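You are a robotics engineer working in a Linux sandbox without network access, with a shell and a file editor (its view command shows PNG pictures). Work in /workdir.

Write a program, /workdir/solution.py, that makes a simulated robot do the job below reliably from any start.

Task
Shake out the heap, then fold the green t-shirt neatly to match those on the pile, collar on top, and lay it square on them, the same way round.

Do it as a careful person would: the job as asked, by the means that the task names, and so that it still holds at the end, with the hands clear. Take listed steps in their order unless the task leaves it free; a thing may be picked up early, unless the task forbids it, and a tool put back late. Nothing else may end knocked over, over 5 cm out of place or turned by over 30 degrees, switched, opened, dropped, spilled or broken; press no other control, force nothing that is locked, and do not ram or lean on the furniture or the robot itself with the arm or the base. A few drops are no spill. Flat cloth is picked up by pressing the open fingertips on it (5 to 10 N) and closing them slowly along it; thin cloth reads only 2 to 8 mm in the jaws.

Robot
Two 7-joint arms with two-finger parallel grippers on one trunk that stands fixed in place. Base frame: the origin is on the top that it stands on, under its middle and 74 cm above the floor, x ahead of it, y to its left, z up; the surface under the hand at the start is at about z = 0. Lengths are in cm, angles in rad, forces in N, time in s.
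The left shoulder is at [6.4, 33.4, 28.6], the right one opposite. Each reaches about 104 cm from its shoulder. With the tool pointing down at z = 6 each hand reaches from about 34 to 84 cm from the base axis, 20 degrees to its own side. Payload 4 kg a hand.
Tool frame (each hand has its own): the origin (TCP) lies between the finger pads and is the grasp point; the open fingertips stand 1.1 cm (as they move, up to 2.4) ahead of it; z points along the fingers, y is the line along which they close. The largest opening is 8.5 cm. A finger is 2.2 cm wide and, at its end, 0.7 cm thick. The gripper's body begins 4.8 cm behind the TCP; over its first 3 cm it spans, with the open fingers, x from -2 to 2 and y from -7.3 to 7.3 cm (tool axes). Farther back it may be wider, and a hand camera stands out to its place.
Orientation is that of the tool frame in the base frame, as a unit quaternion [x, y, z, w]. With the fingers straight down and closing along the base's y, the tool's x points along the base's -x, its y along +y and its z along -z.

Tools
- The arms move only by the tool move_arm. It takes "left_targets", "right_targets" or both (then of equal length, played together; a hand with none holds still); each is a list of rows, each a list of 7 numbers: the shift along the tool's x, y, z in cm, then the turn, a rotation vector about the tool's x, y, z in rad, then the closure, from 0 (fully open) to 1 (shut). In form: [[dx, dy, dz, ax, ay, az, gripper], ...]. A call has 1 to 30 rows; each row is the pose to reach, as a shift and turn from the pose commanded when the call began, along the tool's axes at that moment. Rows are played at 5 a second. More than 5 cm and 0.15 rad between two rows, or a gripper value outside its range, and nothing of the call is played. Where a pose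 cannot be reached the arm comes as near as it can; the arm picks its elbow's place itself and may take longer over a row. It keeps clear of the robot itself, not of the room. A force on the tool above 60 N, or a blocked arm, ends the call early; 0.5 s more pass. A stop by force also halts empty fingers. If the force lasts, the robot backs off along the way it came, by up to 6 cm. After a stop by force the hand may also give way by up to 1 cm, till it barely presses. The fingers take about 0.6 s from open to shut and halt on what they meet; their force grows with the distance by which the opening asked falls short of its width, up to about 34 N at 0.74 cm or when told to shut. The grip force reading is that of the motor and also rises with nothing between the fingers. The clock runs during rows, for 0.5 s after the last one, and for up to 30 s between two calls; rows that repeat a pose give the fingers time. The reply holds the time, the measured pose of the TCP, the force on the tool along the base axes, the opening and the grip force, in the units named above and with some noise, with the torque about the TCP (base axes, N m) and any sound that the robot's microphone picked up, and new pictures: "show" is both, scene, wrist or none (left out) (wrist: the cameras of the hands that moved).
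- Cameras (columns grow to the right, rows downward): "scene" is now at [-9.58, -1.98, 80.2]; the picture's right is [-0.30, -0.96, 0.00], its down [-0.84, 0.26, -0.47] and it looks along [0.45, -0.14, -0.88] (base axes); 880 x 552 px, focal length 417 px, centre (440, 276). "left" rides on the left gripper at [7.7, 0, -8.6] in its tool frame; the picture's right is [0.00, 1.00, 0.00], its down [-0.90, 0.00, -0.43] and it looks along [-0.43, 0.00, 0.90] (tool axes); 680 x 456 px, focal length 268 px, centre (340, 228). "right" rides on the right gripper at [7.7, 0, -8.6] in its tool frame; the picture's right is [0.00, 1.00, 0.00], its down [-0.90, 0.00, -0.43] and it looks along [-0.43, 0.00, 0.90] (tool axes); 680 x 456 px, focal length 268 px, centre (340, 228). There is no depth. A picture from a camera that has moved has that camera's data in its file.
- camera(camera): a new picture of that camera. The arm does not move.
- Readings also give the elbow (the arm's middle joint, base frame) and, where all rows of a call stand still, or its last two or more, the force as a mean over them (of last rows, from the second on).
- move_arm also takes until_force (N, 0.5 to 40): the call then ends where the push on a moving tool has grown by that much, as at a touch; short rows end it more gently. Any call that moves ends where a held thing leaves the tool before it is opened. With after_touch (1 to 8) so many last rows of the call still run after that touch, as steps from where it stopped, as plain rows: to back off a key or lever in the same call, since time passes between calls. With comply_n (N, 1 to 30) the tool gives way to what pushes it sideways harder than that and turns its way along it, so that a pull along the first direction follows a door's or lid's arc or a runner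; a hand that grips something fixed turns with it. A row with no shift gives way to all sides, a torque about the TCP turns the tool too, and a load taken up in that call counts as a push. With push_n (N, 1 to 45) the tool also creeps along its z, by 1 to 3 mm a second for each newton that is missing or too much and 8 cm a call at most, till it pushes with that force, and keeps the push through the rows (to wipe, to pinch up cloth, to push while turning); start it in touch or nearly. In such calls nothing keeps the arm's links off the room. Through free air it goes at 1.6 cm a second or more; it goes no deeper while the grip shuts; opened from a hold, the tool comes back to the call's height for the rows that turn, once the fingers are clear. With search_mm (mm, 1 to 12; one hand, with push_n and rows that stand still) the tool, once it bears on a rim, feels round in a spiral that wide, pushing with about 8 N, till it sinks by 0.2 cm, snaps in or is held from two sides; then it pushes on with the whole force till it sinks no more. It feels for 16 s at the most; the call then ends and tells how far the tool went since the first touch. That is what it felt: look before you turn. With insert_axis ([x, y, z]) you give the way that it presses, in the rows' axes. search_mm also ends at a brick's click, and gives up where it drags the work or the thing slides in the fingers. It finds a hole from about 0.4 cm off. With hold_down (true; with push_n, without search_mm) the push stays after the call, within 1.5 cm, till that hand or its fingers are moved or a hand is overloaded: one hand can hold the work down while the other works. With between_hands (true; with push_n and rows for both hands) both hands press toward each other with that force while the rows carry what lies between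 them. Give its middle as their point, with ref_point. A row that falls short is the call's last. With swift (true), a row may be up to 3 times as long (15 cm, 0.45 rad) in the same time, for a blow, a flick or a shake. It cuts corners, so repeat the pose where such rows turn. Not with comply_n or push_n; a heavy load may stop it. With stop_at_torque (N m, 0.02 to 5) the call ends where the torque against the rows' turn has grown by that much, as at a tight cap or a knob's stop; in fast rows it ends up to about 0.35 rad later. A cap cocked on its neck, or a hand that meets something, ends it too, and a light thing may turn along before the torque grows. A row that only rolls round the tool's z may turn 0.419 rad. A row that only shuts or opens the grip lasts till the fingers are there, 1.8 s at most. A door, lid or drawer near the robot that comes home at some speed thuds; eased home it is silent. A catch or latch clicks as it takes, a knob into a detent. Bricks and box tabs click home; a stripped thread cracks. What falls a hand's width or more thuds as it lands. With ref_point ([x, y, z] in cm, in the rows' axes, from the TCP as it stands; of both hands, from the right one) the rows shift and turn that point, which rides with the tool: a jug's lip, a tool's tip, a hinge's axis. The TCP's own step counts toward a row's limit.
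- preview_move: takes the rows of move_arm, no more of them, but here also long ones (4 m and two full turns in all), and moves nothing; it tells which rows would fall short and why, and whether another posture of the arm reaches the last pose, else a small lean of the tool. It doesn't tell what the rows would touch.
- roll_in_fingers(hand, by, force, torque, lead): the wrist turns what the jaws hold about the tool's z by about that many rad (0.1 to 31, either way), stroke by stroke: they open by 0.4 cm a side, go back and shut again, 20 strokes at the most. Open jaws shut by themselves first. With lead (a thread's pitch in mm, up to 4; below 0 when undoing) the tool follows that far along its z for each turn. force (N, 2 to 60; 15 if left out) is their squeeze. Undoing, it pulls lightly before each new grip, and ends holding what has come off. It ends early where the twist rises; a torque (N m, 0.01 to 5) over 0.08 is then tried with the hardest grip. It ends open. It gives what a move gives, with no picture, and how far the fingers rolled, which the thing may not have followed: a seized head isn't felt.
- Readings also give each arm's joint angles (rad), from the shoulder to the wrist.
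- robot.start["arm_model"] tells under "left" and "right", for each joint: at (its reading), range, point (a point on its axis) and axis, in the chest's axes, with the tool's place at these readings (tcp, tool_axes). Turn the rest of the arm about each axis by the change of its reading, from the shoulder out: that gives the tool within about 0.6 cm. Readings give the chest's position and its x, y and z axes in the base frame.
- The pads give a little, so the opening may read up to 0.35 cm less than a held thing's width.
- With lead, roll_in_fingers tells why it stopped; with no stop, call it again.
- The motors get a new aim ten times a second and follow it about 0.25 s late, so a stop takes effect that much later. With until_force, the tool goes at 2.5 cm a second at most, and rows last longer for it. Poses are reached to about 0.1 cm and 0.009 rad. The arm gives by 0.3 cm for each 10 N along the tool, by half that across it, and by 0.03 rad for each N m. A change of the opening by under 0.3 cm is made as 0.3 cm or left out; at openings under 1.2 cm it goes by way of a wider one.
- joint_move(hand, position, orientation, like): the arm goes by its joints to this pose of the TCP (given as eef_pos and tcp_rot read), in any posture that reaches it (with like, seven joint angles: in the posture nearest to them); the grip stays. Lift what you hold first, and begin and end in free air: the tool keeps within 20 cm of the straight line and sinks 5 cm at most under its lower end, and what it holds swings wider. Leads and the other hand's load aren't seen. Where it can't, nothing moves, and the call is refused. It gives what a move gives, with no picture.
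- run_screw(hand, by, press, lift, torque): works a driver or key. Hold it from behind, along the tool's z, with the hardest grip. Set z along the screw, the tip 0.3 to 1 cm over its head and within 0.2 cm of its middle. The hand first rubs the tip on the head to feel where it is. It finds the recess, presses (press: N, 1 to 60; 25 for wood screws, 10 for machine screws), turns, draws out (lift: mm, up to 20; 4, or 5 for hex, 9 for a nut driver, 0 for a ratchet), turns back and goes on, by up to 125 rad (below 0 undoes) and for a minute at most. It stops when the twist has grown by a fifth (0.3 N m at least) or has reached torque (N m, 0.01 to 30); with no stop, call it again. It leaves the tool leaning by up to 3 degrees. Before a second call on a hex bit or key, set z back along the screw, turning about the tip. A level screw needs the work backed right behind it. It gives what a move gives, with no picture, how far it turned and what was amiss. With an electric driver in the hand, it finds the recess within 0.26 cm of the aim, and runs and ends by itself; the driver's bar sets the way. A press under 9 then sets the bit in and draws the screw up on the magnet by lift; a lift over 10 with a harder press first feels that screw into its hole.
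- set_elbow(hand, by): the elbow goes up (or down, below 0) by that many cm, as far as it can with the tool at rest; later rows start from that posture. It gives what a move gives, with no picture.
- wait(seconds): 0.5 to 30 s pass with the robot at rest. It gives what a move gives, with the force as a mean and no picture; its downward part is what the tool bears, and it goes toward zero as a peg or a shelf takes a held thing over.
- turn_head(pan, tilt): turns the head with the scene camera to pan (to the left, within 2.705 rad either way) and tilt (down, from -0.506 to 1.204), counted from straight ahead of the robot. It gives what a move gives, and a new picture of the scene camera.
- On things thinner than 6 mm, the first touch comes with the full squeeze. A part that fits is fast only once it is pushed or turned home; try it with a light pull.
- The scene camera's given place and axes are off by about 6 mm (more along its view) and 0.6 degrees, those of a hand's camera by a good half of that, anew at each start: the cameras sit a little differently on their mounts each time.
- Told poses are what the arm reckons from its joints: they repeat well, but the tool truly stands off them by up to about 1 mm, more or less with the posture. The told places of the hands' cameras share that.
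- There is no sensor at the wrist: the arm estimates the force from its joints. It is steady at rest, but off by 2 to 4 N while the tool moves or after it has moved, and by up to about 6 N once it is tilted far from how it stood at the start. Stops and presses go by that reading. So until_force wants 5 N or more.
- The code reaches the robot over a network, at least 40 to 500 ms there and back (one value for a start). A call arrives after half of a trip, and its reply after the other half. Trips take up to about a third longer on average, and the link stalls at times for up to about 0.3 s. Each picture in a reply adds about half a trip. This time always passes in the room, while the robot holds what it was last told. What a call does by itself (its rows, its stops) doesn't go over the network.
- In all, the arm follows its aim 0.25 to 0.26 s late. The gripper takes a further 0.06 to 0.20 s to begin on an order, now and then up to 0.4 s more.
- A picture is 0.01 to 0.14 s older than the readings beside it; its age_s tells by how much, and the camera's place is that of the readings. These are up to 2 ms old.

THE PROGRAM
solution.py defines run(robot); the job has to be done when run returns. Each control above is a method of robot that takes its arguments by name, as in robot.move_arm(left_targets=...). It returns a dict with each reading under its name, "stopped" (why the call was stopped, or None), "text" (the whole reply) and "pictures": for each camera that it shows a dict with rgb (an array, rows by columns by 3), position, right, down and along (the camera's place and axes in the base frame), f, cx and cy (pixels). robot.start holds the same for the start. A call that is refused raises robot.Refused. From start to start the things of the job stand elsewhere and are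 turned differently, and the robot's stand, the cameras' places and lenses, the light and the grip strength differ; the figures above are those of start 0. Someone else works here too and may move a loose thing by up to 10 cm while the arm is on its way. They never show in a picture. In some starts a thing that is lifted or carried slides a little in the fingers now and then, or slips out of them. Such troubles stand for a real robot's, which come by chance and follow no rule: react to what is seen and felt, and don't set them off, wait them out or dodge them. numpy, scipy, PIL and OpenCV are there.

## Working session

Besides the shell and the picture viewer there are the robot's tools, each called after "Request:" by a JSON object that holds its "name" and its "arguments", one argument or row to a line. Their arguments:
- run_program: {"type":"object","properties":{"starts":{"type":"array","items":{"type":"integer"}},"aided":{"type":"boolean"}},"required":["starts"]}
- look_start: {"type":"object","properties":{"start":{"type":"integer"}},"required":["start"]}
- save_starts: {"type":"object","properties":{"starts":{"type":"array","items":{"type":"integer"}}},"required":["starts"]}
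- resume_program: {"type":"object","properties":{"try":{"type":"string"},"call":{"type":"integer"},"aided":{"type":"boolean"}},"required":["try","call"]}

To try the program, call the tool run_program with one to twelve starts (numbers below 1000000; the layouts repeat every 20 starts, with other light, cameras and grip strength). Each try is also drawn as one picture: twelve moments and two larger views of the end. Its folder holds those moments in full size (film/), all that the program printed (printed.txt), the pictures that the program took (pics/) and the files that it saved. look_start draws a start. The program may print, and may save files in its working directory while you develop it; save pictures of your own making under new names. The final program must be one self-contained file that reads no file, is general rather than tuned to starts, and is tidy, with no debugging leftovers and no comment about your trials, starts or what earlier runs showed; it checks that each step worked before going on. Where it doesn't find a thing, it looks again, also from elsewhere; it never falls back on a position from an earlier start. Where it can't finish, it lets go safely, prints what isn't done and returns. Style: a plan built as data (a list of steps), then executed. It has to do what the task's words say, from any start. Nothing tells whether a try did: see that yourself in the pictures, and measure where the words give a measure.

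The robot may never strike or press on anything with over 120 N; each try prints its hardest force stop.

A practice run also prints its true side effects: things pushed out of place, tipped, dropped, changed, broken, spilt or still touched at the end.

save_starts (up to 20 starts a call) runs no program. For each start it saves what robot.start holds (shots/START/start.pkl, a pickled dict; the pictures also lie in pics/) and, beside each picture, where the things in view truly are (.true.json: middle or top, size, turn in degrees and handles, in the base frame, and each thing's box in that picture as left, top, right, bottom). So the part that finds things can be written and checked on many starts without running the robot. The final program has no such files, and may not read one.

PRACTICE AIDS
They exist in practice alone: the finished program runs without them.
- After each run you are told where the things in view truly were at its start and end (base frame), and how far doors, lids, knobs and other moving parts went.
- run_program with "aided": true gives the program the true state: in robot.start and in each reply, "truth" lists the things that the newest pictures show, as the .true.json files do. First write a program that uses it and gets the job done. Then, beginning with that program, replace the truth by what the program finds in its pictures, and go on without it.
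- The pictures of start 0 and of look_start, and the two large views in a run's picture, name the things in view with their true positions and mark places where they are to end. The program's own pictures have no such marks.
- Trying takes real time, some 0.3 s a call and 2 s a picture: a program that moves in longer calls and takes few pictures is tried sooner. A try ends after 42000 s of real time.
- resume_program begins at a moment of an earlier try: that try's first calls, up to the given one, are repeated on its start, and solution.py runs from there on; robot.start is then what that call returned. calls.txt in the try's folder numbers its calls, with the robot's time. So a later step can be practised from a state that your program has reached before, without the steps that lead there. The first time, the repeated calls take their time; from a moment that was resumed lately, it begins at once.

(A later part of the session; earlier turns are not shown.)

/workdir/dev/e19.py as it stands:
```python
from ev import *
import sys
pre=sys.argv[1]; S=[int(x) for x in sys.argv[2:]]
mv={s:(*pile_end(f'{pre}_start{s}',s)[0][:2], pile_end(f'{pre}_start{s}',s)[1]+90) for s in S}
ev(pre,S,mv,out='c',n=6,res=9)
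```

```bash
cd /workdir/dev; cat r3.py; cat g19.py; ls /workdir; ls /workdir/* -d | head -50; nproc
```

```text
V = dict(again=0, open_pile=5.6, limit=420)
MODELS = {14: {'arm_model': {'left': {'at': [0.45832, 0.71157, -0.31259, 0.89605, 0.20298, 1.55823, 2.43927], 'range': [[-3.05433, 3.05433], [-2.19911, 2.19911], [-3.05433, 3.05433], [0.03491, 2.53073], [-3.05433, 3.05433], [-2.04204, 2.04204], [-3.05433, 3.05433]], 'point': [[6.0, 33.0, -12.83], [6.24, 33.48, 0.0], [18.84, 27.97, 15.94], [30.76, 21.42, 32.0], [46.29, 7.5, 31.87], [54.37, 0.66, 31.74], [54.37, 0.65, 14.99]], 'axis': [[0.0, 0.0, -1.0], [0.4424, 0.8968, 0.0], [0.5857, -0.2889, 0.7573], [0.6298, 0.7503, -0.2008], [0.7643, -0.6448, -0.0122], [0.6449, 0.7643, 0.0007], [0.0007, 0.0003, -1.0]], 'slides': [False, False, False, False, False, False, False], 'tcp': [54.38, 0.65, 0.79], 'tool_axes': [[-1.0, -0.0015, -0.0007], [-0.0015, 1.0, 0.0003], [0.0007, 0.0003, -1.0]]}, 'right': {'at': [-0.01204, 0.12497, 0.56444, 1.84708, -0.07156, 1.18927, -2.5419], 'range': [[-3.05433, 3.05433], [-2.19911, 2.19911], [-3.05433, 3.05433], [0.03491, 2.53073], [-3.05433, 3.05433], [-2.04204, 2.04204], [-3.05433, 3.05433]], 'point': [[6.0, -33.0, -12.83], [5.99, -33.54, 0.0], [8.61, -34.21, 20.88], [11.58, -33.7, 41.71], [27.89, -44.09, 33.91], [36.02, -49.62, 29.97], [36.03, -49.62, 13.23]], 'axis': [[0.0, 0.0, 1.0], [0.012, 0.9999, 0.0], [-0.1247, 0.0015, -0.9922], [0.5409, 0.8384, -0.0667], [-0.7663, 0.5239, 0.372], [0.5643, 0.8256, -0.0003], [-0.0001, 0.0005, 1.0]], 'slides': [False, False, False, False, False, False, False], 'tcp': [36.03, -49.62, -0.98], 'tool_axes': [[-1.0, -0.0001, -0.0001], [-0.0001, 1.0, -0.0005], [0.0001, -0.0005, -1.0]]}}, 'head pan, tilt': [-0.302, 1.11]}, 8: {'arm_model': {'left': {'at': [-0.45972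, 0.37472, 0.38101, 1.37724, -0.13788, 1.41599, -2.30331], 'range': [[-3.05433, 3.05433], [-2.19911, 2.19911], [-3.05433, 3.05433], [0.03491, 2.53073], [-3.05433, 3.05433], [-2.04204, 2.04204], [-3.05433, 3.05433]], 'point': [[6.0, 33.0, -12.83], [5.76, 33.48, 0.0], [12.38, 37.47, 19.58], [19.74, 40.45, 39.07], [33.97, 55.33, 35.77], [40.98, 63.1, 34.14], [40.99, 63.09, 17.39]], 'axis': [[0.0, 0.0, -1.0], [-0.4438, 0.8961, 0.0], [0.3279, 0.1624, 0.9306], [-0.7221, 0.6783, 0.1361], [0.6608, 0.7345, -0.1543], [-0.7434, 0.6689, 0.0002], [-0.0003, 0.0, -1.0]], 'slides': [False, False, False, False, False, False, False], 'tcp': [40.99, 63.09, 3.19], 'tool_axes': [[-1.0, 0.0002, 0.0003], [0.0002, 1.0, 0.0], [-0.0003, 0.0, -1.0]]}, 'right': {'at': [0.92188, 0.47421, 0.02985, 1.24826, -0.01326, 1.41791, 2.24816], 'range': [[-3.05433, 3.05433], [-2.19911, 2.19911], [-3.05433, 3.05433], [0.03491, 2.53073], [-3.05433, 3.05433], [-2.04204, 2.04204], [-3.05433, 3.05433]], 'point': [[6.0, -33.0, -12.83], [6.43, -33.32, 0.0], [12.74, -26.06, 18.72], [18.05, -18.0, 37.43], [30.47, -1.55, 34.28], [37.02, 6.62, 32.68], [37.03, 6.64, 15.93]], 'axis': [[0.0, 0.0, 1.0], [-0.7967, 0.6043, 0.0], [-0.2759, -0.3638, -0.8897], [-0.7804, 0.6252, -0.0136], [-0.6197, -0.7702, 0.1509], [-0.7792, 0.6268, -0.0004], [-0.0013, -0.0009, 1.0]], 'slides': [False, False, False, False, False, False, False], 'tcp': [37.04, 6.66, 1.73], 'tool_axes': [[-1.0, 0.0001, -0.0013], [0.0001, 1.0, 0.0009], [0.0013, 0.0009, -1.0]]}}, 'head pan, tilt': [0.785, 1.201]}, 4: {'arm_model': {'left': {'at': [-0.1597, 0.44715, 0.65223, 1.34373, -0.26791, 1.43902, -2.34223], 'range': [[-3.05433, 3.05433], [-2.19911, 2.19911], [-3.05433, 3.05433], [0.03491, 2.53073], [-3.05433, 3.05433], [-2.04204, 2.04204], [-3.05433, 3.05433]],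 'point': [[6.0, 33.0, -12.83], [5.91, 33.53, 0.0], [14.79, 35.61, 18.97], [24.2, 36.61, 37.78], [39.03, 50.97, 34.86], [46.37, 58.48, 33.47], [46.38, 58.46, 16.72]], 'axis': [[0.0, 0.0, -1.0], [-0.159, 0.9873, 0.0], [0.4268, 0.0687, 0.9017], [-0.6667, 0.6976, 0.2624], [0.6914, 0.7104, -0.1317], [-0.7166, 0.6975, 0.0001], [-0.0003, -0.0002, -1.0]], 'slides': [False, False, False, False, False, False, False], 'tcp': [46.37, 58.46, 2.52], 'tool_axes': [[-1.0, 0.0005, 0.0003], [0.0005, 1.0, -0.0002], [-0.0003, -0.0002, -1.0]]}, 'right': {'at': [0.90565, 0.46129, 0.01344, 1.16291, -0.00716, 1.51739, 2.24781], 'range': [[-3.05433, 3.05433], [-2.19911, 2.19911], [-3.05433, 3.05433], [0.03491, 2.53073], [-3.05433, 3.05433], [-2.04204, 2.04204], [-3.05433, 3.05433]], 'point': [[6.0, -33.0, -12.83], [6.42, -33.33, 0.0], [12.7, -26.36, 18.84], [17.99, -18.59, 37.68], [30.53, -1.97, 36.56], [37.15, 6.28, 35.99], [37.12, 6.31, 19.25]], 'axis': [[0.0, 0.0, 1.0], [-0.7869, 0.6171, 0.0], [-0.2747, -0.3503, -0.8954], [-0.7794, 0.6265, -0.0059], [-0.6258, -0.7781, 0.0535], [-0.7792, 0.6268, 0.0011], [0.0009, -0.0007, 1.0]], 'slides': [False, False, False, False, False, False, False], 'tcp': [37.11, 6.32, 5.04], 'tool_axes': [[-1.0, 0.0004, 0.0009], [0.0004, 1.0, 0.0007], [-0.0009, 0.0007, -1.0]]}}, 'head pan, tilt': [1.189, 1.201]}}
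CASES = [((26.56, 14.4), 14, ((35.85, -33.5, 6.0), 65, 21.75, 17.66), ((31.77, 6.63, 0.4), 23.1), 22.55, [-4.24, -1.77]), ((23.21, 8.73), 8, ((22.4, -2.85, 6.02), 56.5, 21.36, 17.4), ((31.75, 4.93, 6.82), 55.4), 21.36, [1.48, 2.33]), ((19.12, 0.79), 4, ((16.37, -9.25, 6.17), 51.5, 21.12, 17.19), ((27.29, -3.69, 6.97), 51.5), 21.36, [-2.87, 3.96])]
def run(robot):
    import traceback
    np.set_printoptions(precision=2, suppress=True, legacy="1.25")
    try:
        _, lay, pile, fold, length, off = min(CASES, key=lambda c: span(c[0], robot.start["left_eef_pos"]))
        spy = Spy(robot); spy.__dict__["start"] = {**MODELS[lay], **robot.start}
        job = Job(spy)
        job.pile = Block(Frame(np.array(pile[0]), pile[1]), *pile[2:]); job.site = Site.beside(job.pile)
        job.fold, job.length, job.camera_offset = Frame(np.array(fold[0]), fold[1]), length, np.array(off)
        print("pile seen", job.camera_offset, job.hands.opening)
        job.stack(); job.inspect()
    except Exception:
        print("FAILED", traceback.format_exc())
from fin import *
np.set_printoptions(precision=1,suppress=True,floatmode='fixed',sign=' ')
import glob,sys
def row(run):
    L=log(run)
    P=[e for e in L if e['tag']=='take_side/pinch' and 'l' in e and 'r' in e]
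    S=[e for e in L if e['tag']=='stack' and 'l' in e and 'r' in e and 'k' in e]
    if not P or not S: return
    p0=P[-2]; e=P[-1]; q=S[0]
    def fr(e):
        m=e['r']['p']; d=e['l']['p']-e['r']['p']; a=np.degrees(np.arctan2(d[1],d[0]))
        return lambda p:np.array([(p-m)@hd(a),(p-m)@hd(a+90),p[2]-m[2]+2.4])
    T=open(f'/workdir/runs/{run}/log.txt').read()
    so=re.findall(r'set_on Pose\(tip=array\((\[.*?\])\), yaw=(\S+), lean=array\((\[.*?\])\)\) (\S+)',T)[-2:]
    felt=float(re.findall(r'pile felt (\S+)',T)[-1])
    tipR=np.array(eval(so[0][0])); tipL=np.array(eval(so[1][0])); a=float(so[0][1]); f0=lambda p:np.array([(p-tipR)@hd(a),(p-tipR)@hd(a+90),p[2]])
    lean=lambda k:np.array([np.array(eval(so[k][2]))@hd(a),np.array(eval(so[k][2]))@hd(a+90)])
    s=int(run.split('start')[1]); pl=truth(s%20)[2]; d=tipR-np.array(pl['centre']); pa=pl['yaw']-90
    print(f"{run:13} w L{e['l']['w']:.2f} R{e['r']['w']:.2f} felt {felt:.2f} tipz R{tipR[2]:.2f} L{tipL[2]:.2f} Rlean{lean(0)} on pile({d@hd(pa):.1f},{d@hd(pa+90):.1f}) hemL before{f0(p0['k'][1]) if 'k' in p0 else ''} lifted{f0(e['k'][1]) if 'k' in e else ''} hang{fr(q)(q['k'][1])}")
for pat in sys.argv[1:]:
  for r in sorted(glob.glob(f'/workdir/runs/{pat}_*')):
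    try: row(os.path.basename(r))
    except Exception as ex: print(r,repr(ex))
dev
pics
runs
shots
solution.py
start0
/workdir/dev
/workdir/pics
/workdir/runs
/workdir/shots
/workdir/solution.py
/workdir/start0
2
```

```bash
cd /workdir/dev; python3 g19.py 017 018 019 2>&1 | cut -c1-230
```

```text
017_start104  w L0.48 R0.76 felt 6.08 tipz R6.03 L6.13 Rlean[ 3.7 -1.9] on pile(-4.2,5.8) hemL before[ 1.7  4.2  3.5] lifted[ 1.2  4.8  4.6] hang[ 1.1  1.2 -7.0]
017_start108  w L0.43 R0.64 felt 5.90 tipz R6.03 L6.11 Rlean[ 7.0  0.0] on pile(-3.9,8.2) hemL before[-6.3  0.1  4.2] lifted[-5.7  1.3  4.7] hang[-5.0  2.4 -4.9]
017_start124  w L0.49 R0.73 felt 6.05 tipz R6.21 L6.38 Rlean[ 0.7 -3.0] on pile(-4.5,3.3) hemL before[-3.3  5.0  6.4] lifted[-2.4  3.4  6.4] hang[-3.0  1.0 -4.0]
017_start128  w L0.43 R0.48 felt 5.91 tipz R5.84 L5.92 Rlean[ 7.0 -0.0] on pile(-3.8,6.0) hemL before[-4.5  3.7  4.3] lifted[-4.2  0.4  2.0] hang[-3.9  1.1 -7.2]
017_start144  w L0.63 R0.69 felt 6.28 tipz R6.22 L6.35 Rlean[ 2.6 -2.1] on pile(-3.9,5.0) hemL before[-4.7  4.7  7.2] lifted[-4.9  2.4  7.7] hang[-5.1  1.9 -1.2]
017_start148  w L0.52 R0.67 felt 6.25 tipz R6.18 L6.26 Rlean[ 7.0 -0.0] on pile(-4.0,7.8) hemL before[-2.7  2.0  5.0] lifted[-3.8  1.3  8.2] hang[-3.6  1.6 -0.9]
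017_start164  w L0.44 R0.44 felt 6.21 tipz R6.16 L6.26 Rlean[ 3.7 -1.9] on pile(-4.4,5.9) hemL before[-5.8  2.1  5.0] lifted[-5.9  2.7  4.6] hang[  7.0   3.4 -18.8]
017_start168  w L0.44 R0.68 felt 6.20 tipz R6.33 L6.41 Rlean[ 7.0 -0.0] on pile(-4.2,5.6) hemL before[-3.9  4.3  5.7] lifted[-4.3  2.1  6.6] hang[-4.2  0.5 -2.9]
017_start24   w L0.75 R0.72 felt 6.36 tipz R6.51 L6.65 Rlean[ 1.6 -2.4] on pile(-4.3,4.4) hemL before[-1.9  1.1  6.4] lifted[-1.7  1.4  9.3] hang[-1.8  1.0 -0.1]
017_start28   w L0.47 R0.39 felt 6.24 tipz R6.37 L6.45 Rlean[ 7.0 -0.0] on pile(-3.7,5.9) hemL before[-4.5  3.7  4.4] lifted[-4.5  3.7  3.9] hang[  7.4   3.9 -17.8]
018_start184  w L0.44 R0.48 felt 6.33 tipz R6.30 L6.46 Rlean[ 2.5 -1.8] on pile(-2.8,2.9) hemL before[-2.0  6.6  5.5] lifted[-2.2  6.7  6.0] hang[ 10.2   3.8 -15.8]
018_start188  w L0.36 R0.65 felt 6.18 tipz R6.16 L6.24 Rlean[ 7.0 -0.0] on pile(-2.7,5.1) hemL before[-4.3  0.4  7.3] lifted[-4.1  0.2 10.0] hang[-3.8  0.1  0.7]
018_start204  w L0.65 R0.48 felt 6.06 tipz R6.06 L6.20 Rlean[ 2.6 -2.4] on pile(-3.9,4.3) hemL before[-6.1  5.4  5.4] lifted[-5.0  6.5  5.9] hang[-1.9  1.5 -9.0]
018_start208  w L0.56 R0.52 felt 6.00 tipz R5.98 L6.06 Rlean[ 7.0  0.0] on pile(-3.5,3.1) hemL before[ 0.9  7.6  2.3] lifted[ 1.8  7.8  2.3] hang[  8.7   4.4 -14.5]
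018_start224  w L0.48 R0.48 felt 6.21 tipz R6.19 L6.30 Rlean[ 4.3 -1.1] on pile(-3.4,5.9) hemL before[-0.8  4.1  3.7] lifted[-1.1  4.0  4.6] hang[-0.5 -0.1 -6.1]
018_start228  w L0.59 R0.57 felt 6.08 tipz R6.06 L6.14 Rlean[ 7.0  0.0] on pile(-4.4,5.0) hemL before[-6.7  3.7  4.8] lifted[-6.4  4.4  4.2] hang[  5.9   3.8 -17.4]
018_start244  w L0.68 R0.75 felt 6.28 tipz R6.30 L6.40 Rlean[ 3.7 -2.3] on pile(-4.5,6.0) hemL before[-0.5  1.9  6.4] lifted[ 0.1  0.4  8.1] hang[ 0.0  0.1 -1.1]
018_start248  w L0.37 R0.44 felt 6.05 tipz R6.03 L6.11 Rlean[ 7.0  0.0] on pile(-3.2,3.1) hemL before[ 1.8  5.5  6.4] lifted[ 1.6  5.3  6.4] hang[ 11.0   3.4 -15.5]
018_start264  w L0.74 R0.90 felt 5.96 tipz R5.95 L6.10 Rlean[ 1.7 -2.6] on pile(-4.6,5.3) hemL before[-2.4  3.2  6.4] lifted[-2.4  1.4  6.4] hang[-2.4  1.0 -2.6]
018_start268  w L0.60 R0.60 felt 6.08 tipz R6.06 L6.14 Rlean[ 7.0  0.0] on pile(-3.9,4.9) hemL before[-1.2  3.5  6.4] lifted[-2.2  3.0  6.5] hang[-2.5  0.8 -4.8]
019_start284  w L0.59 R0.68 felt 6.18 tipz R6.18 L6.30 Rlean[ 2.7 -2.3] on pile(-4.1,5.1) hemL before[-2.8  4.7  5.9] lifted[-2.1  4.0  6.4] hang[-2.8  0.6 -5.5]
019_start288  w L0.61 R0.43 felt 6.35 tipz R6.33 L6.41 Rlean[ 7.0  0.0] on pile(-3.1,3.6) hemL before[-3.0  6.7  6.2] lifted[-2.8  6.2  7.1] hang[ 12.1   3.6 -16.5]
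019_start304  w L0.60 R0.64 felt 6.32 tipz R6.31 L6.44 Rlean[ 2.7 -2.2] on pile(-4.5,5.1) hemL before[ 1.1  0.5  6.4] lifted[ 1.5  0.2  8.5] hang[ 1.4 -0.1 -0.9]
019_start308  w L0.61 R0.48 felt 6.25 tipz R6.23 L6.31 Rlean[ 7.0  0.0] on pile(-3.7,4.3) hemL before[-0.4  5.3  5.3] lifted[-0.6  5.3  5.4] hang[ 0.3  0.6 -8.5]
019_start324  w L0.37 R0.78 felt 6.30 tipz R6.28 L6.41 Rlean[ 3.5 -1.6] on pile(-4.2,5.8) hemL before[ 0.7  2.8  6.4] lifted[ 0.6  0.7  8.1] hang[ 0.5  0.5 -1.3]
019_start328  w L0.51 R0.51 felt 6.27 tipz R6.25 L6.33 Rlean[ 7.0  0.0] on pile(-3.9,6.7) hemL before[-4.9  3.0  4.1] lifted[-4.5  3.4  4.0] hang[ 10.1   3.3 -17.8]
019_start344  w L0.76 R0.55 felt 5.90 tipz R5.91 L6.02 Rlean[ 3.6 -2.1] on pile(-2.9,4.1) hemL before[-2.6  5.2  6.0] lifted[-2.5  6.2  4.4] hang[-0.5  0.3 -8.7]
019_start348  w L0.61 R0.57 felt 6.20 tipz R6.18 L6.26 Rlean[ 7.0  0.0] on pile(-4.3,5.6) hemL before[-2.3  4.5  6.1] lifted[-2.1  3.3  6.4] hang[-1.6  0.6 -4.6]
019_start364  w L0.71 R0.48 felt 6.28 tipz R6.28 L6.41 Rlean[ 3.5 -1.9] on pile(-3.0,3.9) hemL before[-1.4  5.3  3.9] lifted[-1.0  5.5  3.4] hang[  9.8   3.7 -16.2]
019_start368  w L0.64 R0.41 felt 6.17 tipz R6.15 L6.23 Rlean[ 7.0  0.0] on pile(-4.1,4.5) hemL before[-4.7  5.3  5.2] lifted[-4.4  5.6  4.6] hang[  9.3   5.2 -16.7]
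019_start384  w L0.63 R0.63 felt 6.28 tipz R6.27 L6.45 Rlean[-0.2 -3.3] on pile(-4.8,3.3) hemL before[-0.5  4.7  6.4] lifted[-0.5  3.9  6.9] hang[-1.2  0.9 -5.7]
019_start388  w L0.59 R0.68 felt 6.06 tipz R6.04 L6.12 Rlean[ 7.0 -0.0] on pile(-3.0,6.2) hemL before[-5.7  3.3  4.6] lifted[-5.5  3.2  6.8] hang[-5.4  0.8 -3.5]
```

```bash
cd /workdir/runs; grep -n -A12 'take_side' 019_start368/log.txt | cut -c1-220 | head -80; tail -20 019_start368/calls.txt | cut -c1-200
```

```text
271:#61 take_side/pinch/travel joint_move rows=0 t=202.5 real=4328   
272-    r p=[14.77, -6.01, 29.43] F=[-0.6, 0.6, 0.1] w=3.51 g=0.1 q=[1.38, -0.07, 0.09, 1.97, 0.04, 1.2, -0.33]
273-    T [25.5, -4.8, 4.9] [[31.8, -17.1, 0.1], [9.3, -4.9, 5.2], [10.5, 6.6, 1.8], [39.9, -16.3, 2.6]] [19.4, -13.6, 6.4] 0.45
274-    P [22.3, -3.0, 5.2] 146.0
275:#62 take_side/pinch/travel joint_move rows=0 t=209.8 real=4353   
276-    l p=[25.93, 10.75, 29.23] F=[1.4, 0.9, 0.2] w=3.49 g=0.0 q=[0.29, -0.0, -0.34, 1.93, -0.2, 1.21, -1.55]
277-    T [25.5, -4.8, 4.9] [[31.8, -17.1, 0.1], [9.3, -4.9, 5.2], [10.5, 6.6, 1.8], [39.9, -16.3, 2.6]] [19.4, -13.6, 6.4] 0.45
278-    P [22.3, -3.0, 5.2] 146.0
279:#63 take_side/pinch move_arm rows=2 t=210.8 real=4359   
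280-    l p=[25.12, 9.41, 21.33] F=[0.3, 0.6, 0.9] w=4.8 g=0.2 q=[0.34, 0.12, -0.38, 2.1, -0.19, 0.92, -1.58] 
281-    r p=[15.33, -5.41, 21.44] F=[-0.6, 0.7, -0.4] w=4.8 g=0.1 q=[1.35, -0.0, 0.08, 2.2, 0.04, 0.82, -0.31]
282-    T [25.5, -4.8, 4.9] [[31.8, -17.1, 0.1], [9.3, -4.9, 5.2], [10.5, 6.6, 1.8], [39.9, -16.3, 2.6]] [19.4, -13.6, 6.4] 0.45
283-    P [22.3, -3.0, 5.2] 146.0
284:#64 take_side/pinch move_arm rows=10 t=218.4 real=4946 PIC  
285-    l p=[23.71, 7.31, 11.59] F=[0.5, 0.1, -2.1] w=0.64 g=4.5 q=[0.49, 0.34, -0.36, 2.26, -0.14, 0.52, -1.69] 
286-    r p=[16.1, -4.15, 11.54] F=[0.4, 0.5, -2.3] w=0.41 g=23.7 q=[1.32, 0.26, 0.06, 2.35, 0.06, 0.42, -0.34]
287-    T [24.8, -4.1, 5.6] [[30.5, -16.2, 0.1], [9.2, -4.4, 4.6], [10.9, 6.0, 2.8], [39.4, -18.1, 0.9]] [17.4, -13.0, 7.8] 0.44
288-    P [22.3, -3.0, 5.2] 146.0
289-half-folded Frame(origin=array([32.37,  3.71,  6.97]), angle=56.39579429793625) length 22.70
290-#65 stack move_arm rows=16 t=223.1 real=5258 PIC  
291-    l p=[20.29, 9.75, 44.0] F=[0.6, 0.5, -0.4] w=0.6 g=4.3 q=[0.4, -0.14, -0.32, 1.57, -0.24, 1.67, -1.72] 
292-    r p=[12.59, -1.71, 44.06] F=[-0.3, -1.3, 1.3] w=0.41 g=24.0 q=[1.33, -0.06, -0.07, 1.5, 0.04, 1.59, -0.41]
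293-    T [16.9, 4.6, 29.8] [[15.5, 1.9, 13.9], [13.5, 8.9, 25.0], [10.9, 3.8, 28.9], [14.2, -0.6, 11.3]] [9.7, -7.3, 35.9] 0.11
294-    P [22.3, -3.0, 5.2] 146.0
295-#66 stack move_arm rows=9 t=226.1 real=5441 PIC  
296-    l p=[35.19, -0.38, 25.86] F=[0.9, 0.8, -1.7] w=0.6 g=4.1 q=[0.45, 0.16, -0.36, 1.95, -0.09, 0.67, -1.71] 
53 168.3 s move_arm
54 169.5 s move_arm
55 171.8 s move_arm
56 178.0 s move_arm
57 180.2 s move_arm
58 187.7 s joint_move
59 198.0 s joint_move
60 198.1 s camera
61 202.5 s joint_move
62 209.8 s joint_move
63 210.8 s move_arm
64 218.4 s move_arm
65 223.1 s move_arm
66 226.1 s move_arm
67 229.3 s move_arm
68 231.6 s move_arm
69 233.0 s move_arm
70 240.8 s joint_move
71 244.8 s joint_move
72 244.9 s camera
```

```bash
cd /workdir/dev; cat v18.py; cat p20.py; cat fin.py | head -60; python3 v18.py 019 284 288 304 308 324 328 344 348 364 368 384 388 2>&1 | tail -14
```

```text
from fin import *
import sys
pre=sys.argv[1]; S=[int(x) for x in sys.argv[2:]]
A=[];B=[]
for s in S:
    r=f'{pre}_start{s}'
    p=pic(r,get(r,'^halve/see_shirt'))
    im=gm(rortho(p,(0,18),79+180,24,6,0.4),.6)
    for l in open(f'/workdir/runs/{r}/log.txt'):
        if l.startswith('shoulders'):
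            P=re.findall(r'array\((\[.*?\])\)',l)
    for q in P: cv2.circle(im,rpx(eval(q),(0,18),79+180,24,6),4,(255,0,0),1)
    cv2.putText(im,str(s),(4,20),0,.7,(255,0,0),2); A.append(im[:260])
    c,a=pile_end(r,s); pl=truth(s%20)[2]; c=np.array(pl['centre']); a=pl['yaw']-90
    p=pic(r,get(r,'^measure_half'))
    im=gm(rortho(p,c-4*hd(a+90),a+180,24,6,7.1),.6)
    Q=[rpx(c+x*hd(a)+y*hd(a+90),c-4*hd(a+90),a+180,24,6) for x,y in((11.45,9.45),(11.45,-9.45),(-11.45,-9.45),(-11.45,9.45))]
    cv2.polylines(im,[np.array(Q)],True,(255,0,0),1); cv2.putText(im,str(s),(4,20),0,.7,(255,0,0),2); B.append(im[34:260])
save('/workdir/pics/a.png',tile(A,6)); save('/workdir/pics/b.png',tile(B,6))
from fin import *
np.set_printoptions(precision=1,suppress=True,floatmode='fixed',sign=' ')
import glob,sys
rows=[]
for r in sorted(glob.glob('/workdir/runs/01[23789]_*')):
    r=os.path.basename(r); s=int(r.split('start')[1])
    try:
        L=log(r); T=open(f'/workdir/runs/{r}/log.txt').read()
        g=lambda t,k=0:[e for e in L if e['tag']==t and 'k' in e and 'l' in e and 'r' in e][k]
        a0=g('shake_out/pinch',0); b=g('shake_out/shake'); c=g('spread/shake')
    except Exception as ex: continue
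    def fr(e):
        m=(e['l']['p']+e['r']['p'])/2; d=e['l']['p']-e['r']['p']; a=np.degrees(np.arctan2(d[1],d[0]))-90
        return lambda p:np.array([(p-m)@hd(a),(p-m)@hd(a+90),p[2]-m[2]+2.4])
    G=re.findall(r'G1 Pose\(tip=array\((\[.*?\])\), yaw=(\S+), lean=array\((\[.*?\])\)\)',T)[:2]
    out=f'{r:13}'
    for (t,y,l),k in zip(G,(2,3)):
        t=np.array(eval(t)); l=np.array(eval(l)); o=a0['k'][k]-a0['c']; ao=np.degrees(np.arctan2(o[1],o[0])); d=t-a0['k'][k]
        out+=f" | off({d@hd(ao):+.1f},{d@hd(ao+90):+.1f}) yaw {(float(y)-ao+180)%360-180:+4.0f} lean({l@hd(ao):+3.0f},{l@hd(ao+90):+3.0f})"
    out+=f" | slL{fr(b)(b['k'][2])} slR{fr(b)(b['k'][3])} hemL{fr(b)(b['k'][1])} | neck {fr(c)(c['neck'])[1]:+.1f} slL {fr(c)(c['k'][2])[0]:+.1f}"
    rows.append((s%20 in(4,8),s%20,out))
for x in sorted(rows): print(x[2])
from lg import *
def offs(run):
    l=[l for l in open(f'/workdir/runs/{run}/log.txt') if l.startswith('pile') and l.rstrip().endswith(']')][-1]
    return np.array([float(x) for x in l[l.rindex('[')+1:l.rindex(']')].split()])
def pic(run,path):
    p=loadpic(path); o=offs(run); p['cx']+=o[0]; p['cy']+=o[1]; return p
def pile_end(run,s):
    P=[l for l in open(f'/workdir/runs/{run}/log.txt') if l.startswith('    P')]
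    if P:
        m=re.match(r'\s+P (\[.*\]) (\S+)',P[-1]); return np.array(eval(m[1])),float(m[2])-90
    pl=truth(s%20)[2]; return np.array(pl['centre']),pl['yaw']-90
def final(pre,S,out='a',k=1,n=4,res=15):
    ims=[]
    for s in S:
        r=f'{pre}_start{s}'; c,a=pile_end(r,s); path=get(r,'^inspect',k)
        if not path: continue
        im=gm(rortho(pic(r,path),c,a+180,15,res,c[2]+2.6),.6)
        Q=[rpx(c+x*hd(a)+y*hd(a+90),c,a+180,15,res) for x,y in((11.05,8.85),(11.05,-8.85),(-10.9,-8.85),(-10.9,8.85))]
        cv2.polylines(im,[np.array(Q)],True,(255,0,0),1); cv2.putText(im,str(s),(4,20),0,.7,(255,0,0),2); ims.append(im)
    save(f'/workdir/pics/{out}.png',tile(ims,n))
if __name__=='__main__':
    S=[0,1,2,3,5,6,7,9,10,11,15,19]
    final('009',S)
    save('/workdir/pics/b.png',tile([top(get(f'009_start{s}','^stack/see_shirt'),(21,3),25,24,9,label=str(s))[60:-50] for s in S],4))
    for s in S:
        print('==',s); os.system(rf"grep '^stretch\|^half-f\|^stack\|FAIL\|^shoulders' /workdir/runs/009_start{s}/log.txt | sed 's/Frame(origin=array//g; s/array//g' | cut -c1-250 | grep -v '^stack edge'")
        L=log(f'009_start{s}'); print('  G4 w',[(e['l']['w'],e['r']['w']) for e in L if e['tag'].startswith('stack') and 'l' in e and 'r' in e][:4],'open',max(e.get('open',0) for e in L))
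```

View /workdir/pics/a.png

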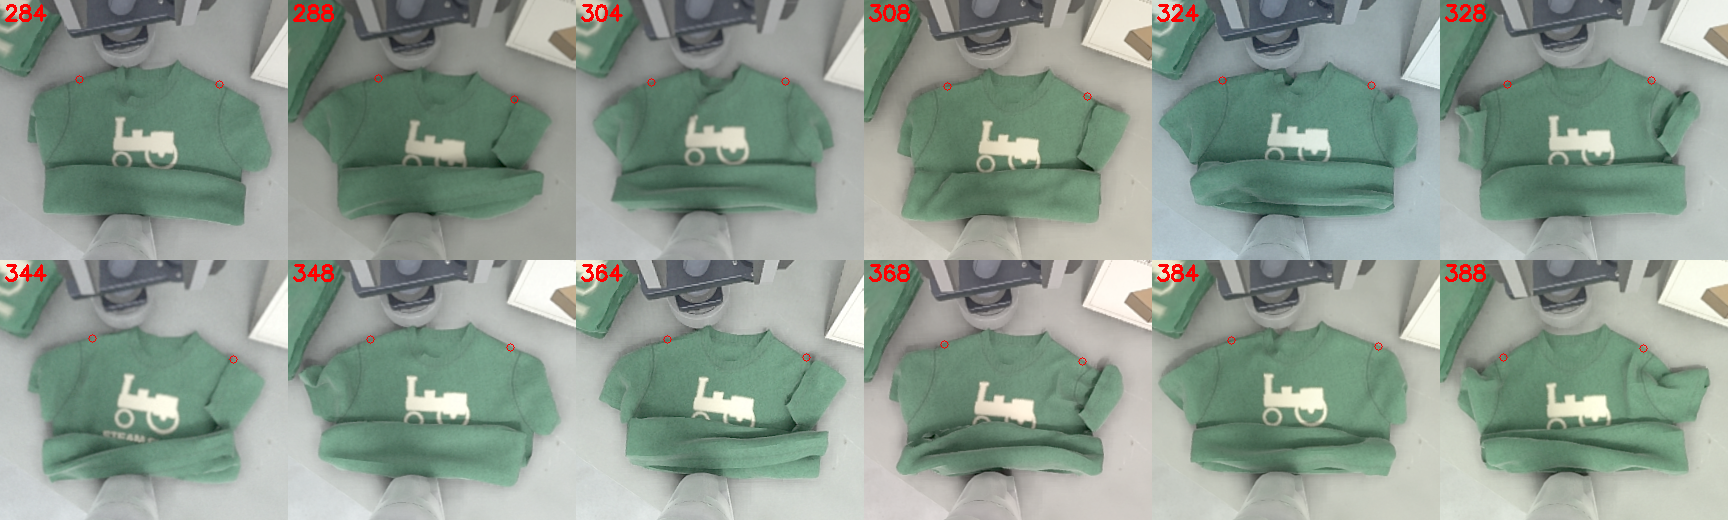

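```bash
cd /workdir/dev; python3 p20.py 2>&1 | cut -c1-240 | tail -62
```

```text
012_start0    | slL[ 0.1 23.9 -1.1] slR[ -0.9 -23.4  -0.8] hemL[  0.8  16.2 -27.7] | neck +1.1 slL +2.0
013_start0    | off(+0.0,+0.4) yaw -171 lean( -8, -1) | off(+0.8,+0.1) yaw   +9 lean( -8, -1) | slL[ 0.4 23.2 -1.0] slR[  0.0 -22.4  -0.1] hemL[ -0.0  15.8 -28.9] | neck +0.2 slL +2.1
012_start1    | slL[ 0.3 23.4 -1.1] slR[ -1.0 -23.5  -1.0] hemL[  0.2  15.6 -28.2] | neck +0.4 slL +1.6
013_start1    | off(+0.4,+0.3) yaw -171 lean( -8, -1) | off(+0.8,+0.1) yaw   +8 lean( -8, -1) | slL[ 0.4 22.7 -0.9] slR[ -0.1 -23.2  -1.5] hemL[  0.1  15.7 -29.1] | neck +0.2 slL +2.5
012_start2    | slL[ 0.3 23.6 -1.0] slR[ -0.2 -23.3  -1.3] hemL[  0.4  15.6 -28.5] | neck +1.0 slL +2.0
013_start2    | off(-0.1,+0.4) yaw -169 lean( -8, -1) | off(+1.1,+0.3) yaw   +9 lean( -8, -1) | slL[ 0.1 23.3 -0.9] slR[ -0.2 -22.9  -0.7] hemL[  0.2  16.3 -29.1] | neck +0.9 slL +1.9
012_start3    | slL[-0.0 21.5  1.1] slR[ -0.0 -21.6  -0.3] hemL[  0.4  12.3 -26.5] | neck +1.1 slL +1.9
013_start3    | off(-0.0,+0.6) yaw -169 lean( -8, -1) | off(+0.9,+0.1) yaw   +9 lean( -8, -1) | slL[-0.0 23.0  0.4] slR[  0.1 -22.8  -1.4] hemL[ -0.1  16.3 -28.3] | neck +0.7 slL +2.9
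012_start5    | slL[ 0.3 23.6 -0.9] slR[ -0.2 -22.7  -0.8] hemL[  0.5  15.7 -28.2] | neck +4.1 slL +3.5
013_start5    | off(+0.2,+0.7) yaw -168 lean( -8, -2) | off(+0.8,+0.4) yaw  +10 lean( -8, -1) | slL[-0.0 22.7  0.4] slR[ -1.0 -23.2  -1.1] hemL[ -0.0  15.9 -28.6] | neck -0.2 slL +1.7
012_start6    | slL[-0.0 23.7  0.5] slR[ -0.3 -23.3  -1.1] hemL[  0.2  16.1 -27.7] | neck +0.6 slL +2.7
013_start6    | off(+0.1,+0.5) yaw -170 lean( -8, -1) | off(+0.9,+0.3) yaw  +10 lean( -8, -1) | slL[-0.0 23.0  0.5] slR[  0.1 -22.7  -1.4] hemL[ -0.1  16.0 -28.3] | neck +0.6 slL +2.6
012_start7    | slL[-0.0 23.5  0.4] slR[ -0.1 -23.7  -0.4] hemL[  0.4  16.3 -27.4] | neck +0.7 slL +3.0
012_start9    | slL[ 0.5 22.0 -0.7] slR[  1.5 -22.2  -1.0] hemL[  1.5  11.0 -26.6] | neck -0.2 slL +2.6
013_start9    | off(+0.2,+0.3) yaw -170 lean( -8, -1) | off(+1.0,+0.2) yaw  -42 lean( +6, -5) | slL[ 0.4 21.8 -0.7] slR[  1.5 -22.3  -1.3] hemL[  1.4  10.7 -26.6] | neck -0.5 slL +2.3
012_start10   | slL[ 0.1 23.7 -1.2] slR[  0.2 -23.4  -1.2] hemL[ -0.2  16.4 -27.5] | neck +0.2 slL +1.3
013_start10   | off(+0.0,+0.4) yaw -169 lean(+20, +4) | off(+0.9,+0.3) yaw   +9 lean(-16, -3) | slL[ 0.3 22.2 -1.2] slR[  0.3 -21.7  -1.1] hemL[  0.0  16.5 -28.2] | neck -1.4 slL +1.5
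013_start11   | off(-0.0,+0.8) yaw -169 lean( -8, -2) | off(+0.7,+0.2) yaw   +9 lean( -8, -1) | slL[  0.1  23.0   0.5] slR[ -4.9  15.1 -39.0] hemL[  9.4  21.0 -29.3] | neck -6.5 slL +2.8
013_start14   | off(+0.1,+0.5) yaw -169 lean( -8, -1) | off(+0.7,+0.3) yaw   +9 lean( -8, -1) | slL[ 0.3 22.6 -0.7] slR[ -0.9 -23.6  -1.5] hemL[  1.7  11.8 -26.2] | neck +0.6 slL -6.1
012_start4    | slL[-0.0 23.3  0.5] slR[  0.0 -23.1   0.1] hemL[  0.4  16.4 -27.6] | neck +0.6 slL +3.8
013_start4    | off(-0.2,+0.6) yaw  +21 lean(-20, -8) | off(+0.5,+0.5) yaw  +10 lean( -8, -1) | slL[-0.0 22.0  0.2] slR[  0.0 -22.5  -0.8] hemL[  0.2  16.9 -29.6] | neck -0.9 slL -5.3
017_start104  | off(-0.2,+0.5) yaw  +21 lean(-20, -8) | off(+0.7,+0.5) yaw  +10 lean( -8, -1) | slL[-0.0 21.9 -0.1] slR[ -0.3 -22.6  -1.5] hemL[  1.2  12.2 -26.2] | neck +1.1 slL -6.3
017_start124  | off(-0.0,+0.7) yaw  +21 lean(-20, -7) | off(+0.7,+0.3) yaw  +10 lean( -8, -1) | slL[ 0.1 22.8 -0.7] slR[  0.2 -23.4  -1.4] hemL[ -0.0  16.2 -28.2] | neck +1.5 slL -5.1
017_start144  | off(+0.1,+0.6) yaw  +21 lean(-20, -7) | off(+0.8,+0.2) yaw   +9 lean( -8, -1) | slL[-0.0 23.0  0.1] slR[ -0.1 -23.3  -0.8] hemL[  0.8  16.2 -29.2] | neck +0.7 slL -5.6
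017_start164  | off(+0.3,+0.6) yaw  +21 lean(-19, -7) | off(+1.4,+0.3) yaw  +30 lean( -7, -4) | slL[ 0.6 23.0 -1.3] slR[ -0.1 -21.8  -0.0] hemL[  0.7  15.9 -29.0] | neck +0.8 slL -4.9
017_start24   | off(+0.0,+0.4) yaw  +21 lean(-20, -7) | off(+1.0,+0.3) yaw   +9 lean( -8, -1) | slL[ 0.1 22.8 -0.2] slR[ -0.3 -22.9  -0.6] hemL[  1.9  12.4 -25.8] | neck +1.3 slL -5.3
018_start184  | off(+0.0,+0.6) yaw  +21 lean(-20, -8) | off(+0.8,+0.5) yaw  +10 lean( -8, -1) | slL[-0.0 22.6 -0.3] slR[  0.0 -22.3   0.3] hemL[  2.4  11.7 -26.0] | neck +4.5 slL -5.9
018_start204  | off(+0.2,+0.6) yaw  +21 lean(-19, -7) | off(+1.1,+0.3) yaw  +10 lean( -8, -1) | slL[ 0.1 22.7 -0.1] slR[ -0.0 -22.8  -1.0] hemL[  0.3  16.4 -29.5] | neck +1.2 slL -4.9
018_start224  | off(+0.0,+0.4) yaw  +21 lean(-20, -8) | off(+0.8,+0.5) yaw   +9 lean( -8, -1) | slL[ 0.3 23.5 -1.5] slR[  0.0 -23.4  -1.5] hemL[  0.0  16.0 -28.6] | neck +1.2 slL -5.3
018_start244  | off(+0.1,+0.6) yaw  +21 lean(-20, -8) | off(+1.0,+0.4) yaw  +10 lean( -8, -1) | slL[ 0.5 23.5 -1.4] slR[  0.4 -23.0  -1.4] hemL[  0.8  16.4 -29.3] | neck +0.9 slL +1.1
018_start264  | off(+0.2,+0.5) yaw  +21 lean(-20, -8) | off(+1.0,+0.5) yaw  +10 lean( -8, -1) | slL[ 0.1 23.2 -1.6] slR[ -0.0 -22.9  -0.7] hemL[  0.3  15.9 -29.9] | neck +0.3 slL -5.7
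019_start284  | off(+0.1,+0.5) yaw  +21 lean(-20, -7) | off(+0.9,+0.3) yaw   +9 lean( -8, -1) | slL[-0.3 22.8 -1.1] slR[ -0.3 -23.1  -0.3] hemL[  1.7  11.6 -26.4] | neck +1.2 slL +1.2
019_start304  | off(-0.1,+0.6) yaw  +22 lean(-20, -8) | off(+0.6,+0.2) yaw   +9 lean( -8, -1) | slL[  0.0  21.6   0.1] slR[ -0.3 -21.1  -0.5] hemL[  0.9  12.6 -27.1] | neck +0.6 slL +1.2
019_start324  | off(+0.3,+0.4) yaw  +21 lean(-20, -8) | off(+0.7,+0.6) yaw   +9 lean( -8, -1) | slL[ 0.1 21.5 -0.8] slR[ -0.2 -22.5  -0.5] hemL[  0.8  11.7 -27.6] | neck +1.2 slL -4.2
019_start344  | off(+0.1,+0.6) yaw  +21 lean(-20, -8) | off(+0.7,+0.3) yaw  +10 lean( -8, -1) | slL[ 0.0 22.4 -0.4] slR[ -0.5 -23.4  -0.5] hemL[  2.6  11.8 -26.3] | neck +3.4 slL -5.2
019_start364  | off(+0.1,+0.6) yaw  +21 lean(-20, -8) | off(+0.8,+0.3) yaw  +10 lean( -8, -1) | slL[ 0.1 22.5 -0.3] slR[ -0.4 -23.3  -0.4] hemL[  2.0  11.9 -26.1] | neck +3.1 slL -5.5
019_start384  | off(-0.2,+0.7) yaw  +22 lean(-20, -8) | off(+0.8,+0.3) yaw   +9 lean( -8, -1) | slL[ 0.0 22.9 -0.1] slR[ -1.0 -23.0  -0.8] hemL[  0.3  16.2 -28.4] | neck +0.7 slL +2.2
012_start8    | slL[-0.0 23.2  0.4] slR[ -0.8 -23.6  -1.3] hemL[  0.8  16.7 -28.4] | neck +0.8 slL -4.6
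013_start8    | off(+0.2,+0.7) yaw  +12 lean(-11, -2) | off(+1.0,+0.3) yaw  +10 lean( -8, -1) | slL[  0.0  22.7   0.3] slR[ -0.2 -22.8  -0.8] hemL[  0.3  16.5 -29.1] | neck +0.9 slL -4.4
017_start108  | off(+0.4,+0.6) yaw  +11 lean(-11, -2) | off(+0.9,+0.2) yaw   +9 lean( -8, -1) | slL[  0.0  22.5   0.4] slR[ -0.0 -23.0  -0.9] hemL[  0.1  16.3 -29.0] | neck +0.4 slL -4.5
017_start128  | off(+0.1,+0.5) yaw  +11 lean(-12, -2) | off(+0.8,+0.2) yaw   +8 lean( -8, -1) | slL[  0.1  23.2   0.2] slR[  0.1 -23.1  -1.5] hemL[  0.0  16.5 -29.1] | neck +0.7 slL -5.2
017_start148  | off(+0.1,+0.6) yaw  +10 lean(-11, -2) | off(+1.1,+0.2) yaw   +9 lean( -8, -1) | slL[  0.0  22.7   0.5] slR[  0.1 -21.7  -0.6] hemL[  0.2  16.4 -29.0] | neck +0.3 slL -0.2
017_start168  | off(-0.1,+0.6) yaw  +11 lean(-11, -2) | off(+0.7,+0.2) yaw   +9 lean( -8, -1) | slL[  0.0  23.2   1.0] slR[ -0.0 -23.6  -0.6] hemL[  0.5  16.8 -27.9] | neck +1.2 slL -4.8
017_start28   | off(+0.2,+0.7) yaw  +11 lean(-11, -2) | off(+1.1,+0.1) yaw   +9 lean( -8, -1) | slL[  0.0  22.6   0.4] slR[ -0.3 -23.0  -1.0] hemL[  0.4  16.1 -29.4] | neck +0.2 slL -5.2
018_start188  | off(+0.0,+0.4) yaw  +11 lean(-12, -2) | off(+1.0,+0.4) yaw   +9 lean( -8, -1) | slL[ 0.2 23.3 -1.4] slR[ -0.1 -22.8  -0.6] hemL[ -0.2  16.0 -29.6] | neck -0.5 slL -4.9
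018_start208  | off(+0.0,+0.5) yaw  +11 lean(-12, -2) | off(+0.6,+0.2) yaw   +9 lean( -8, -1) | slL[  0.1  20.0   0.4] slR[ -0.2 -20.9  -1.5] hemL[ -0.0  15.9 -28.3] | neck -7.4 slL -1.2
018_start228  | off(+0.1,+0.4) yaw  +11 lean(-12, -2) | off(+0.9,+0.4) yaw   +9 lean( -8, -1) | slL[ 0.5 22.0 -0.7] slR[ -0.4 -22.1  -0.6] hemL[  1.4  12.0 -27.2] | neck +0.7 slL -5.3
018_start248  | off(+0.2,+0.4) yaw  +11 lean(-12, -2) | off(+0.9,+0.4) yaw   +9 lean( -8, -1) | slL[-0.0 23.0  0.3] slR[ -0.2 -23.1  -0.9] hemL[  2.1  11.8 -26.5] | neck +2.6 slL -5.5
018_start268  | off(+0.0,+0.3) yaw  +11 lean(-12, -2) | off(+0.9,+0.3) yaw   +9 lean( -8, -1) | slL[ 0.6 23.3 -1.1] slR[ -0.2 -23.1  -1.3] hemL[  0.3  15.8 -29.0] | neck +2.3 slL +2.3
019_start288  | off(+0.2,+0.4) yaw  +11 lean(-12, -2) | off(+0.7,+0.4) yaw  +10 lean( -8, -1) | slL[-0.1 22.6 -0.8] slR[ -0.1 -22.4   0.1] hemL[  1.7  11.4 -25.9] | neck +2.3 slL -5.9
019_start308  | off(+0.1,+0.6) yaw  +12 lean(-11, -2) | off(+0.8,+0.4) yaw  +10 lean( -8, -1) | slL[-0.1 22.7  0.4] slR[ -0.2 -22.2  -0.5] hemL[  2.1  11.4 -26.0] | neck +2.3 slL -4.7
019_start328  | off(+0.3,+0.7) yaw  +12 lean(-11, -2) | off(+1.1,+0.2) yaw   +9 lean( -8, -1) | slL[-0.0 22.5  0.4] slR[ -0.7 -23.4  -1.6] hemL[ -0.3  16.3 -29.4] | neck -0.1 slL -4.6
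019_start348  | off(+0.0,+0.5) yaw  +11 lean(-11, -2) | off(+1.0,+0.2) yaw   +8 lean( -8, -1) | slL[-0.0 22.7  0.5] slR[ -1.0 -23.0  -1.1] hemL[  0.1  16.2 -28.8] | neck +1.9 slL -5.5
019_start368  | off(+0.1,+0.4) yaw  +11 lean(-12, -2) | off(+0.6,+0.3) yaw   +9 lean( -8, -1) | slL[-0.2 23.0 -1.1] slR[ -0.4 -23.3  -0.5] hemL[  2.5  11.7 -26.2] | neck +1.2 slL -6.6
019_start388  | off(+0.1,+0.6) yaw  +11 lean(-11, -2) | off(+0.9,+0.4) yaw   +9 lean( -8, -1) | slL[-0.0 22.9  0.4] slR[  0.1 -23.2  -0.8] hemL[  0.0  16.4 -29.2] | neck -0.9 slL -4.7
```

View /workdir/pics/b.png

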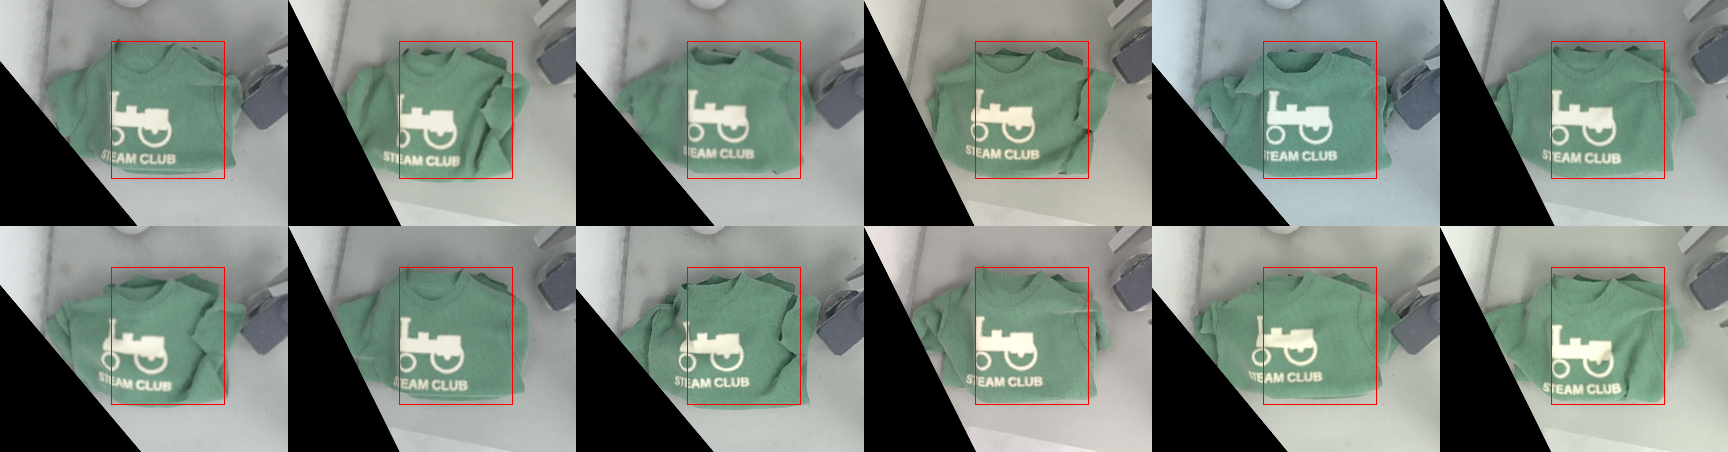

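```bash
cd /workdir/dev; python3 e19.py 019 284 288 304 308 324 328 344 348 364 368 384 388 2>&1 | cut -c1-200; cat s19.py
```

```text
284 size 22.4x19.3 fold -0.8(max-0.6) collar +0.3(max+0.7) L +0.1(max+0.4) R +0.3(max+0.5) print aside -1.3 turn -2
288 size 23.3x19.1 fold +1.5(max+3.9) collar -1.1(max-0.9) L +0.2(max+1.3) R -0.0(max+0.5) print aside -0.9 turn +6
304 size 21.3x17.9 fold -0.6(max+0.1) collar -1.1(max-0.7) L -0.5(max-0.2) R -0.5(max-0.3) print aside -1.5 turn +3
308 size 22.5x19.3 fold +0.7(max+1.9) collar -1.1(max-0.9) L -0.3(max+0.5) R +0.7(max+0.8) print aside -1.4 turn +4
324 size 22.1x19.0 fold -0.5(max+0.0) collar -0.2(max+0.2) L +0.3(max+0.6) R -0.2(max-0.0) print aside -0.9 turn -2
328 size 24.0x20.2 fold +1.5(max+4.0) collar -0.3(max+0.0) L +1.2(max+1.4) R +0.1(max+0.4) print aside -0.7 turn +3
344 size 21.8x20.1 fold -0.1(max+0.8) collar -1.1(max-0.8) L +0.5(max+1.7) R +0.7(max+1.0) print aside -1.0 turn +2
348 size 22.7x19.9 fold -0.7(max-0.6) collar +0.6(max+0.9) L +0.2(max+0.7) R +0.8(max+1.0) print aside -1.4 turn -4
364 size 24.9x18.7 fold +2.5(max+4.0) collar -0.5(max-0.4) L +0.4(max+1.1) R -0.6(max+0.2) print aside -0.9 turn +6
368 size 24.4x18.5 fold +1.5(max+2.8) collar +0.1(max+0.5) L -0.0(max+0.3) R -0.4(max-0.1) print aside -0.2 turn -0
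384 size 21.7x18.9 fold -0.6(max+0.2) collar -0.5(max-0.1) L -0.2(max-0.0) R +0.1(max+0.3) print aside -1.3 turn +2
388 size 22.7x19.8 fold -0.4(max+1.0) collar +0.2(max+0.5) L +0.7(max+1.0) R +0.2(max+0.5) print aside -2.0 turn +12
saved
from fin import *
np.set_printoptions(precision=1,suppress=True,floatmode='fixed',sign=' ')
import glob,sys
def row(run):
    L=log(run)
    E=[e for e in L if e['tag'].startswith('spread') and 'k' in e and 'l' in e and 'r' in e]
    e=[e for e in E if e['tag']=='spread/shake'][0]
    m=(e['l']['p']+e['r']['p'])/2; d=e['l']['p']-e['r']['p']; a=np.degrees(np.arctan2(d[1],d[0]))-90
    f=lambda p:np.array([(p-m)@hd(a),(p-m)@hd(a+90),p[2]])
    print(run)
    for q in E:
        if q['tag'] in('spread','spread/shake','spread/lay'): print('   ',f"{q['tag']:13} hand z {q['l']['p'][2]:4.0f} L{f(q['k'][2])} R{f(q['k'][3])} n{f(q['neck'])}")
for r in sorted(glob.glob(f'/workdir/runs/{sys.argv[1]}_*')): row(os.path.basename(r))
```

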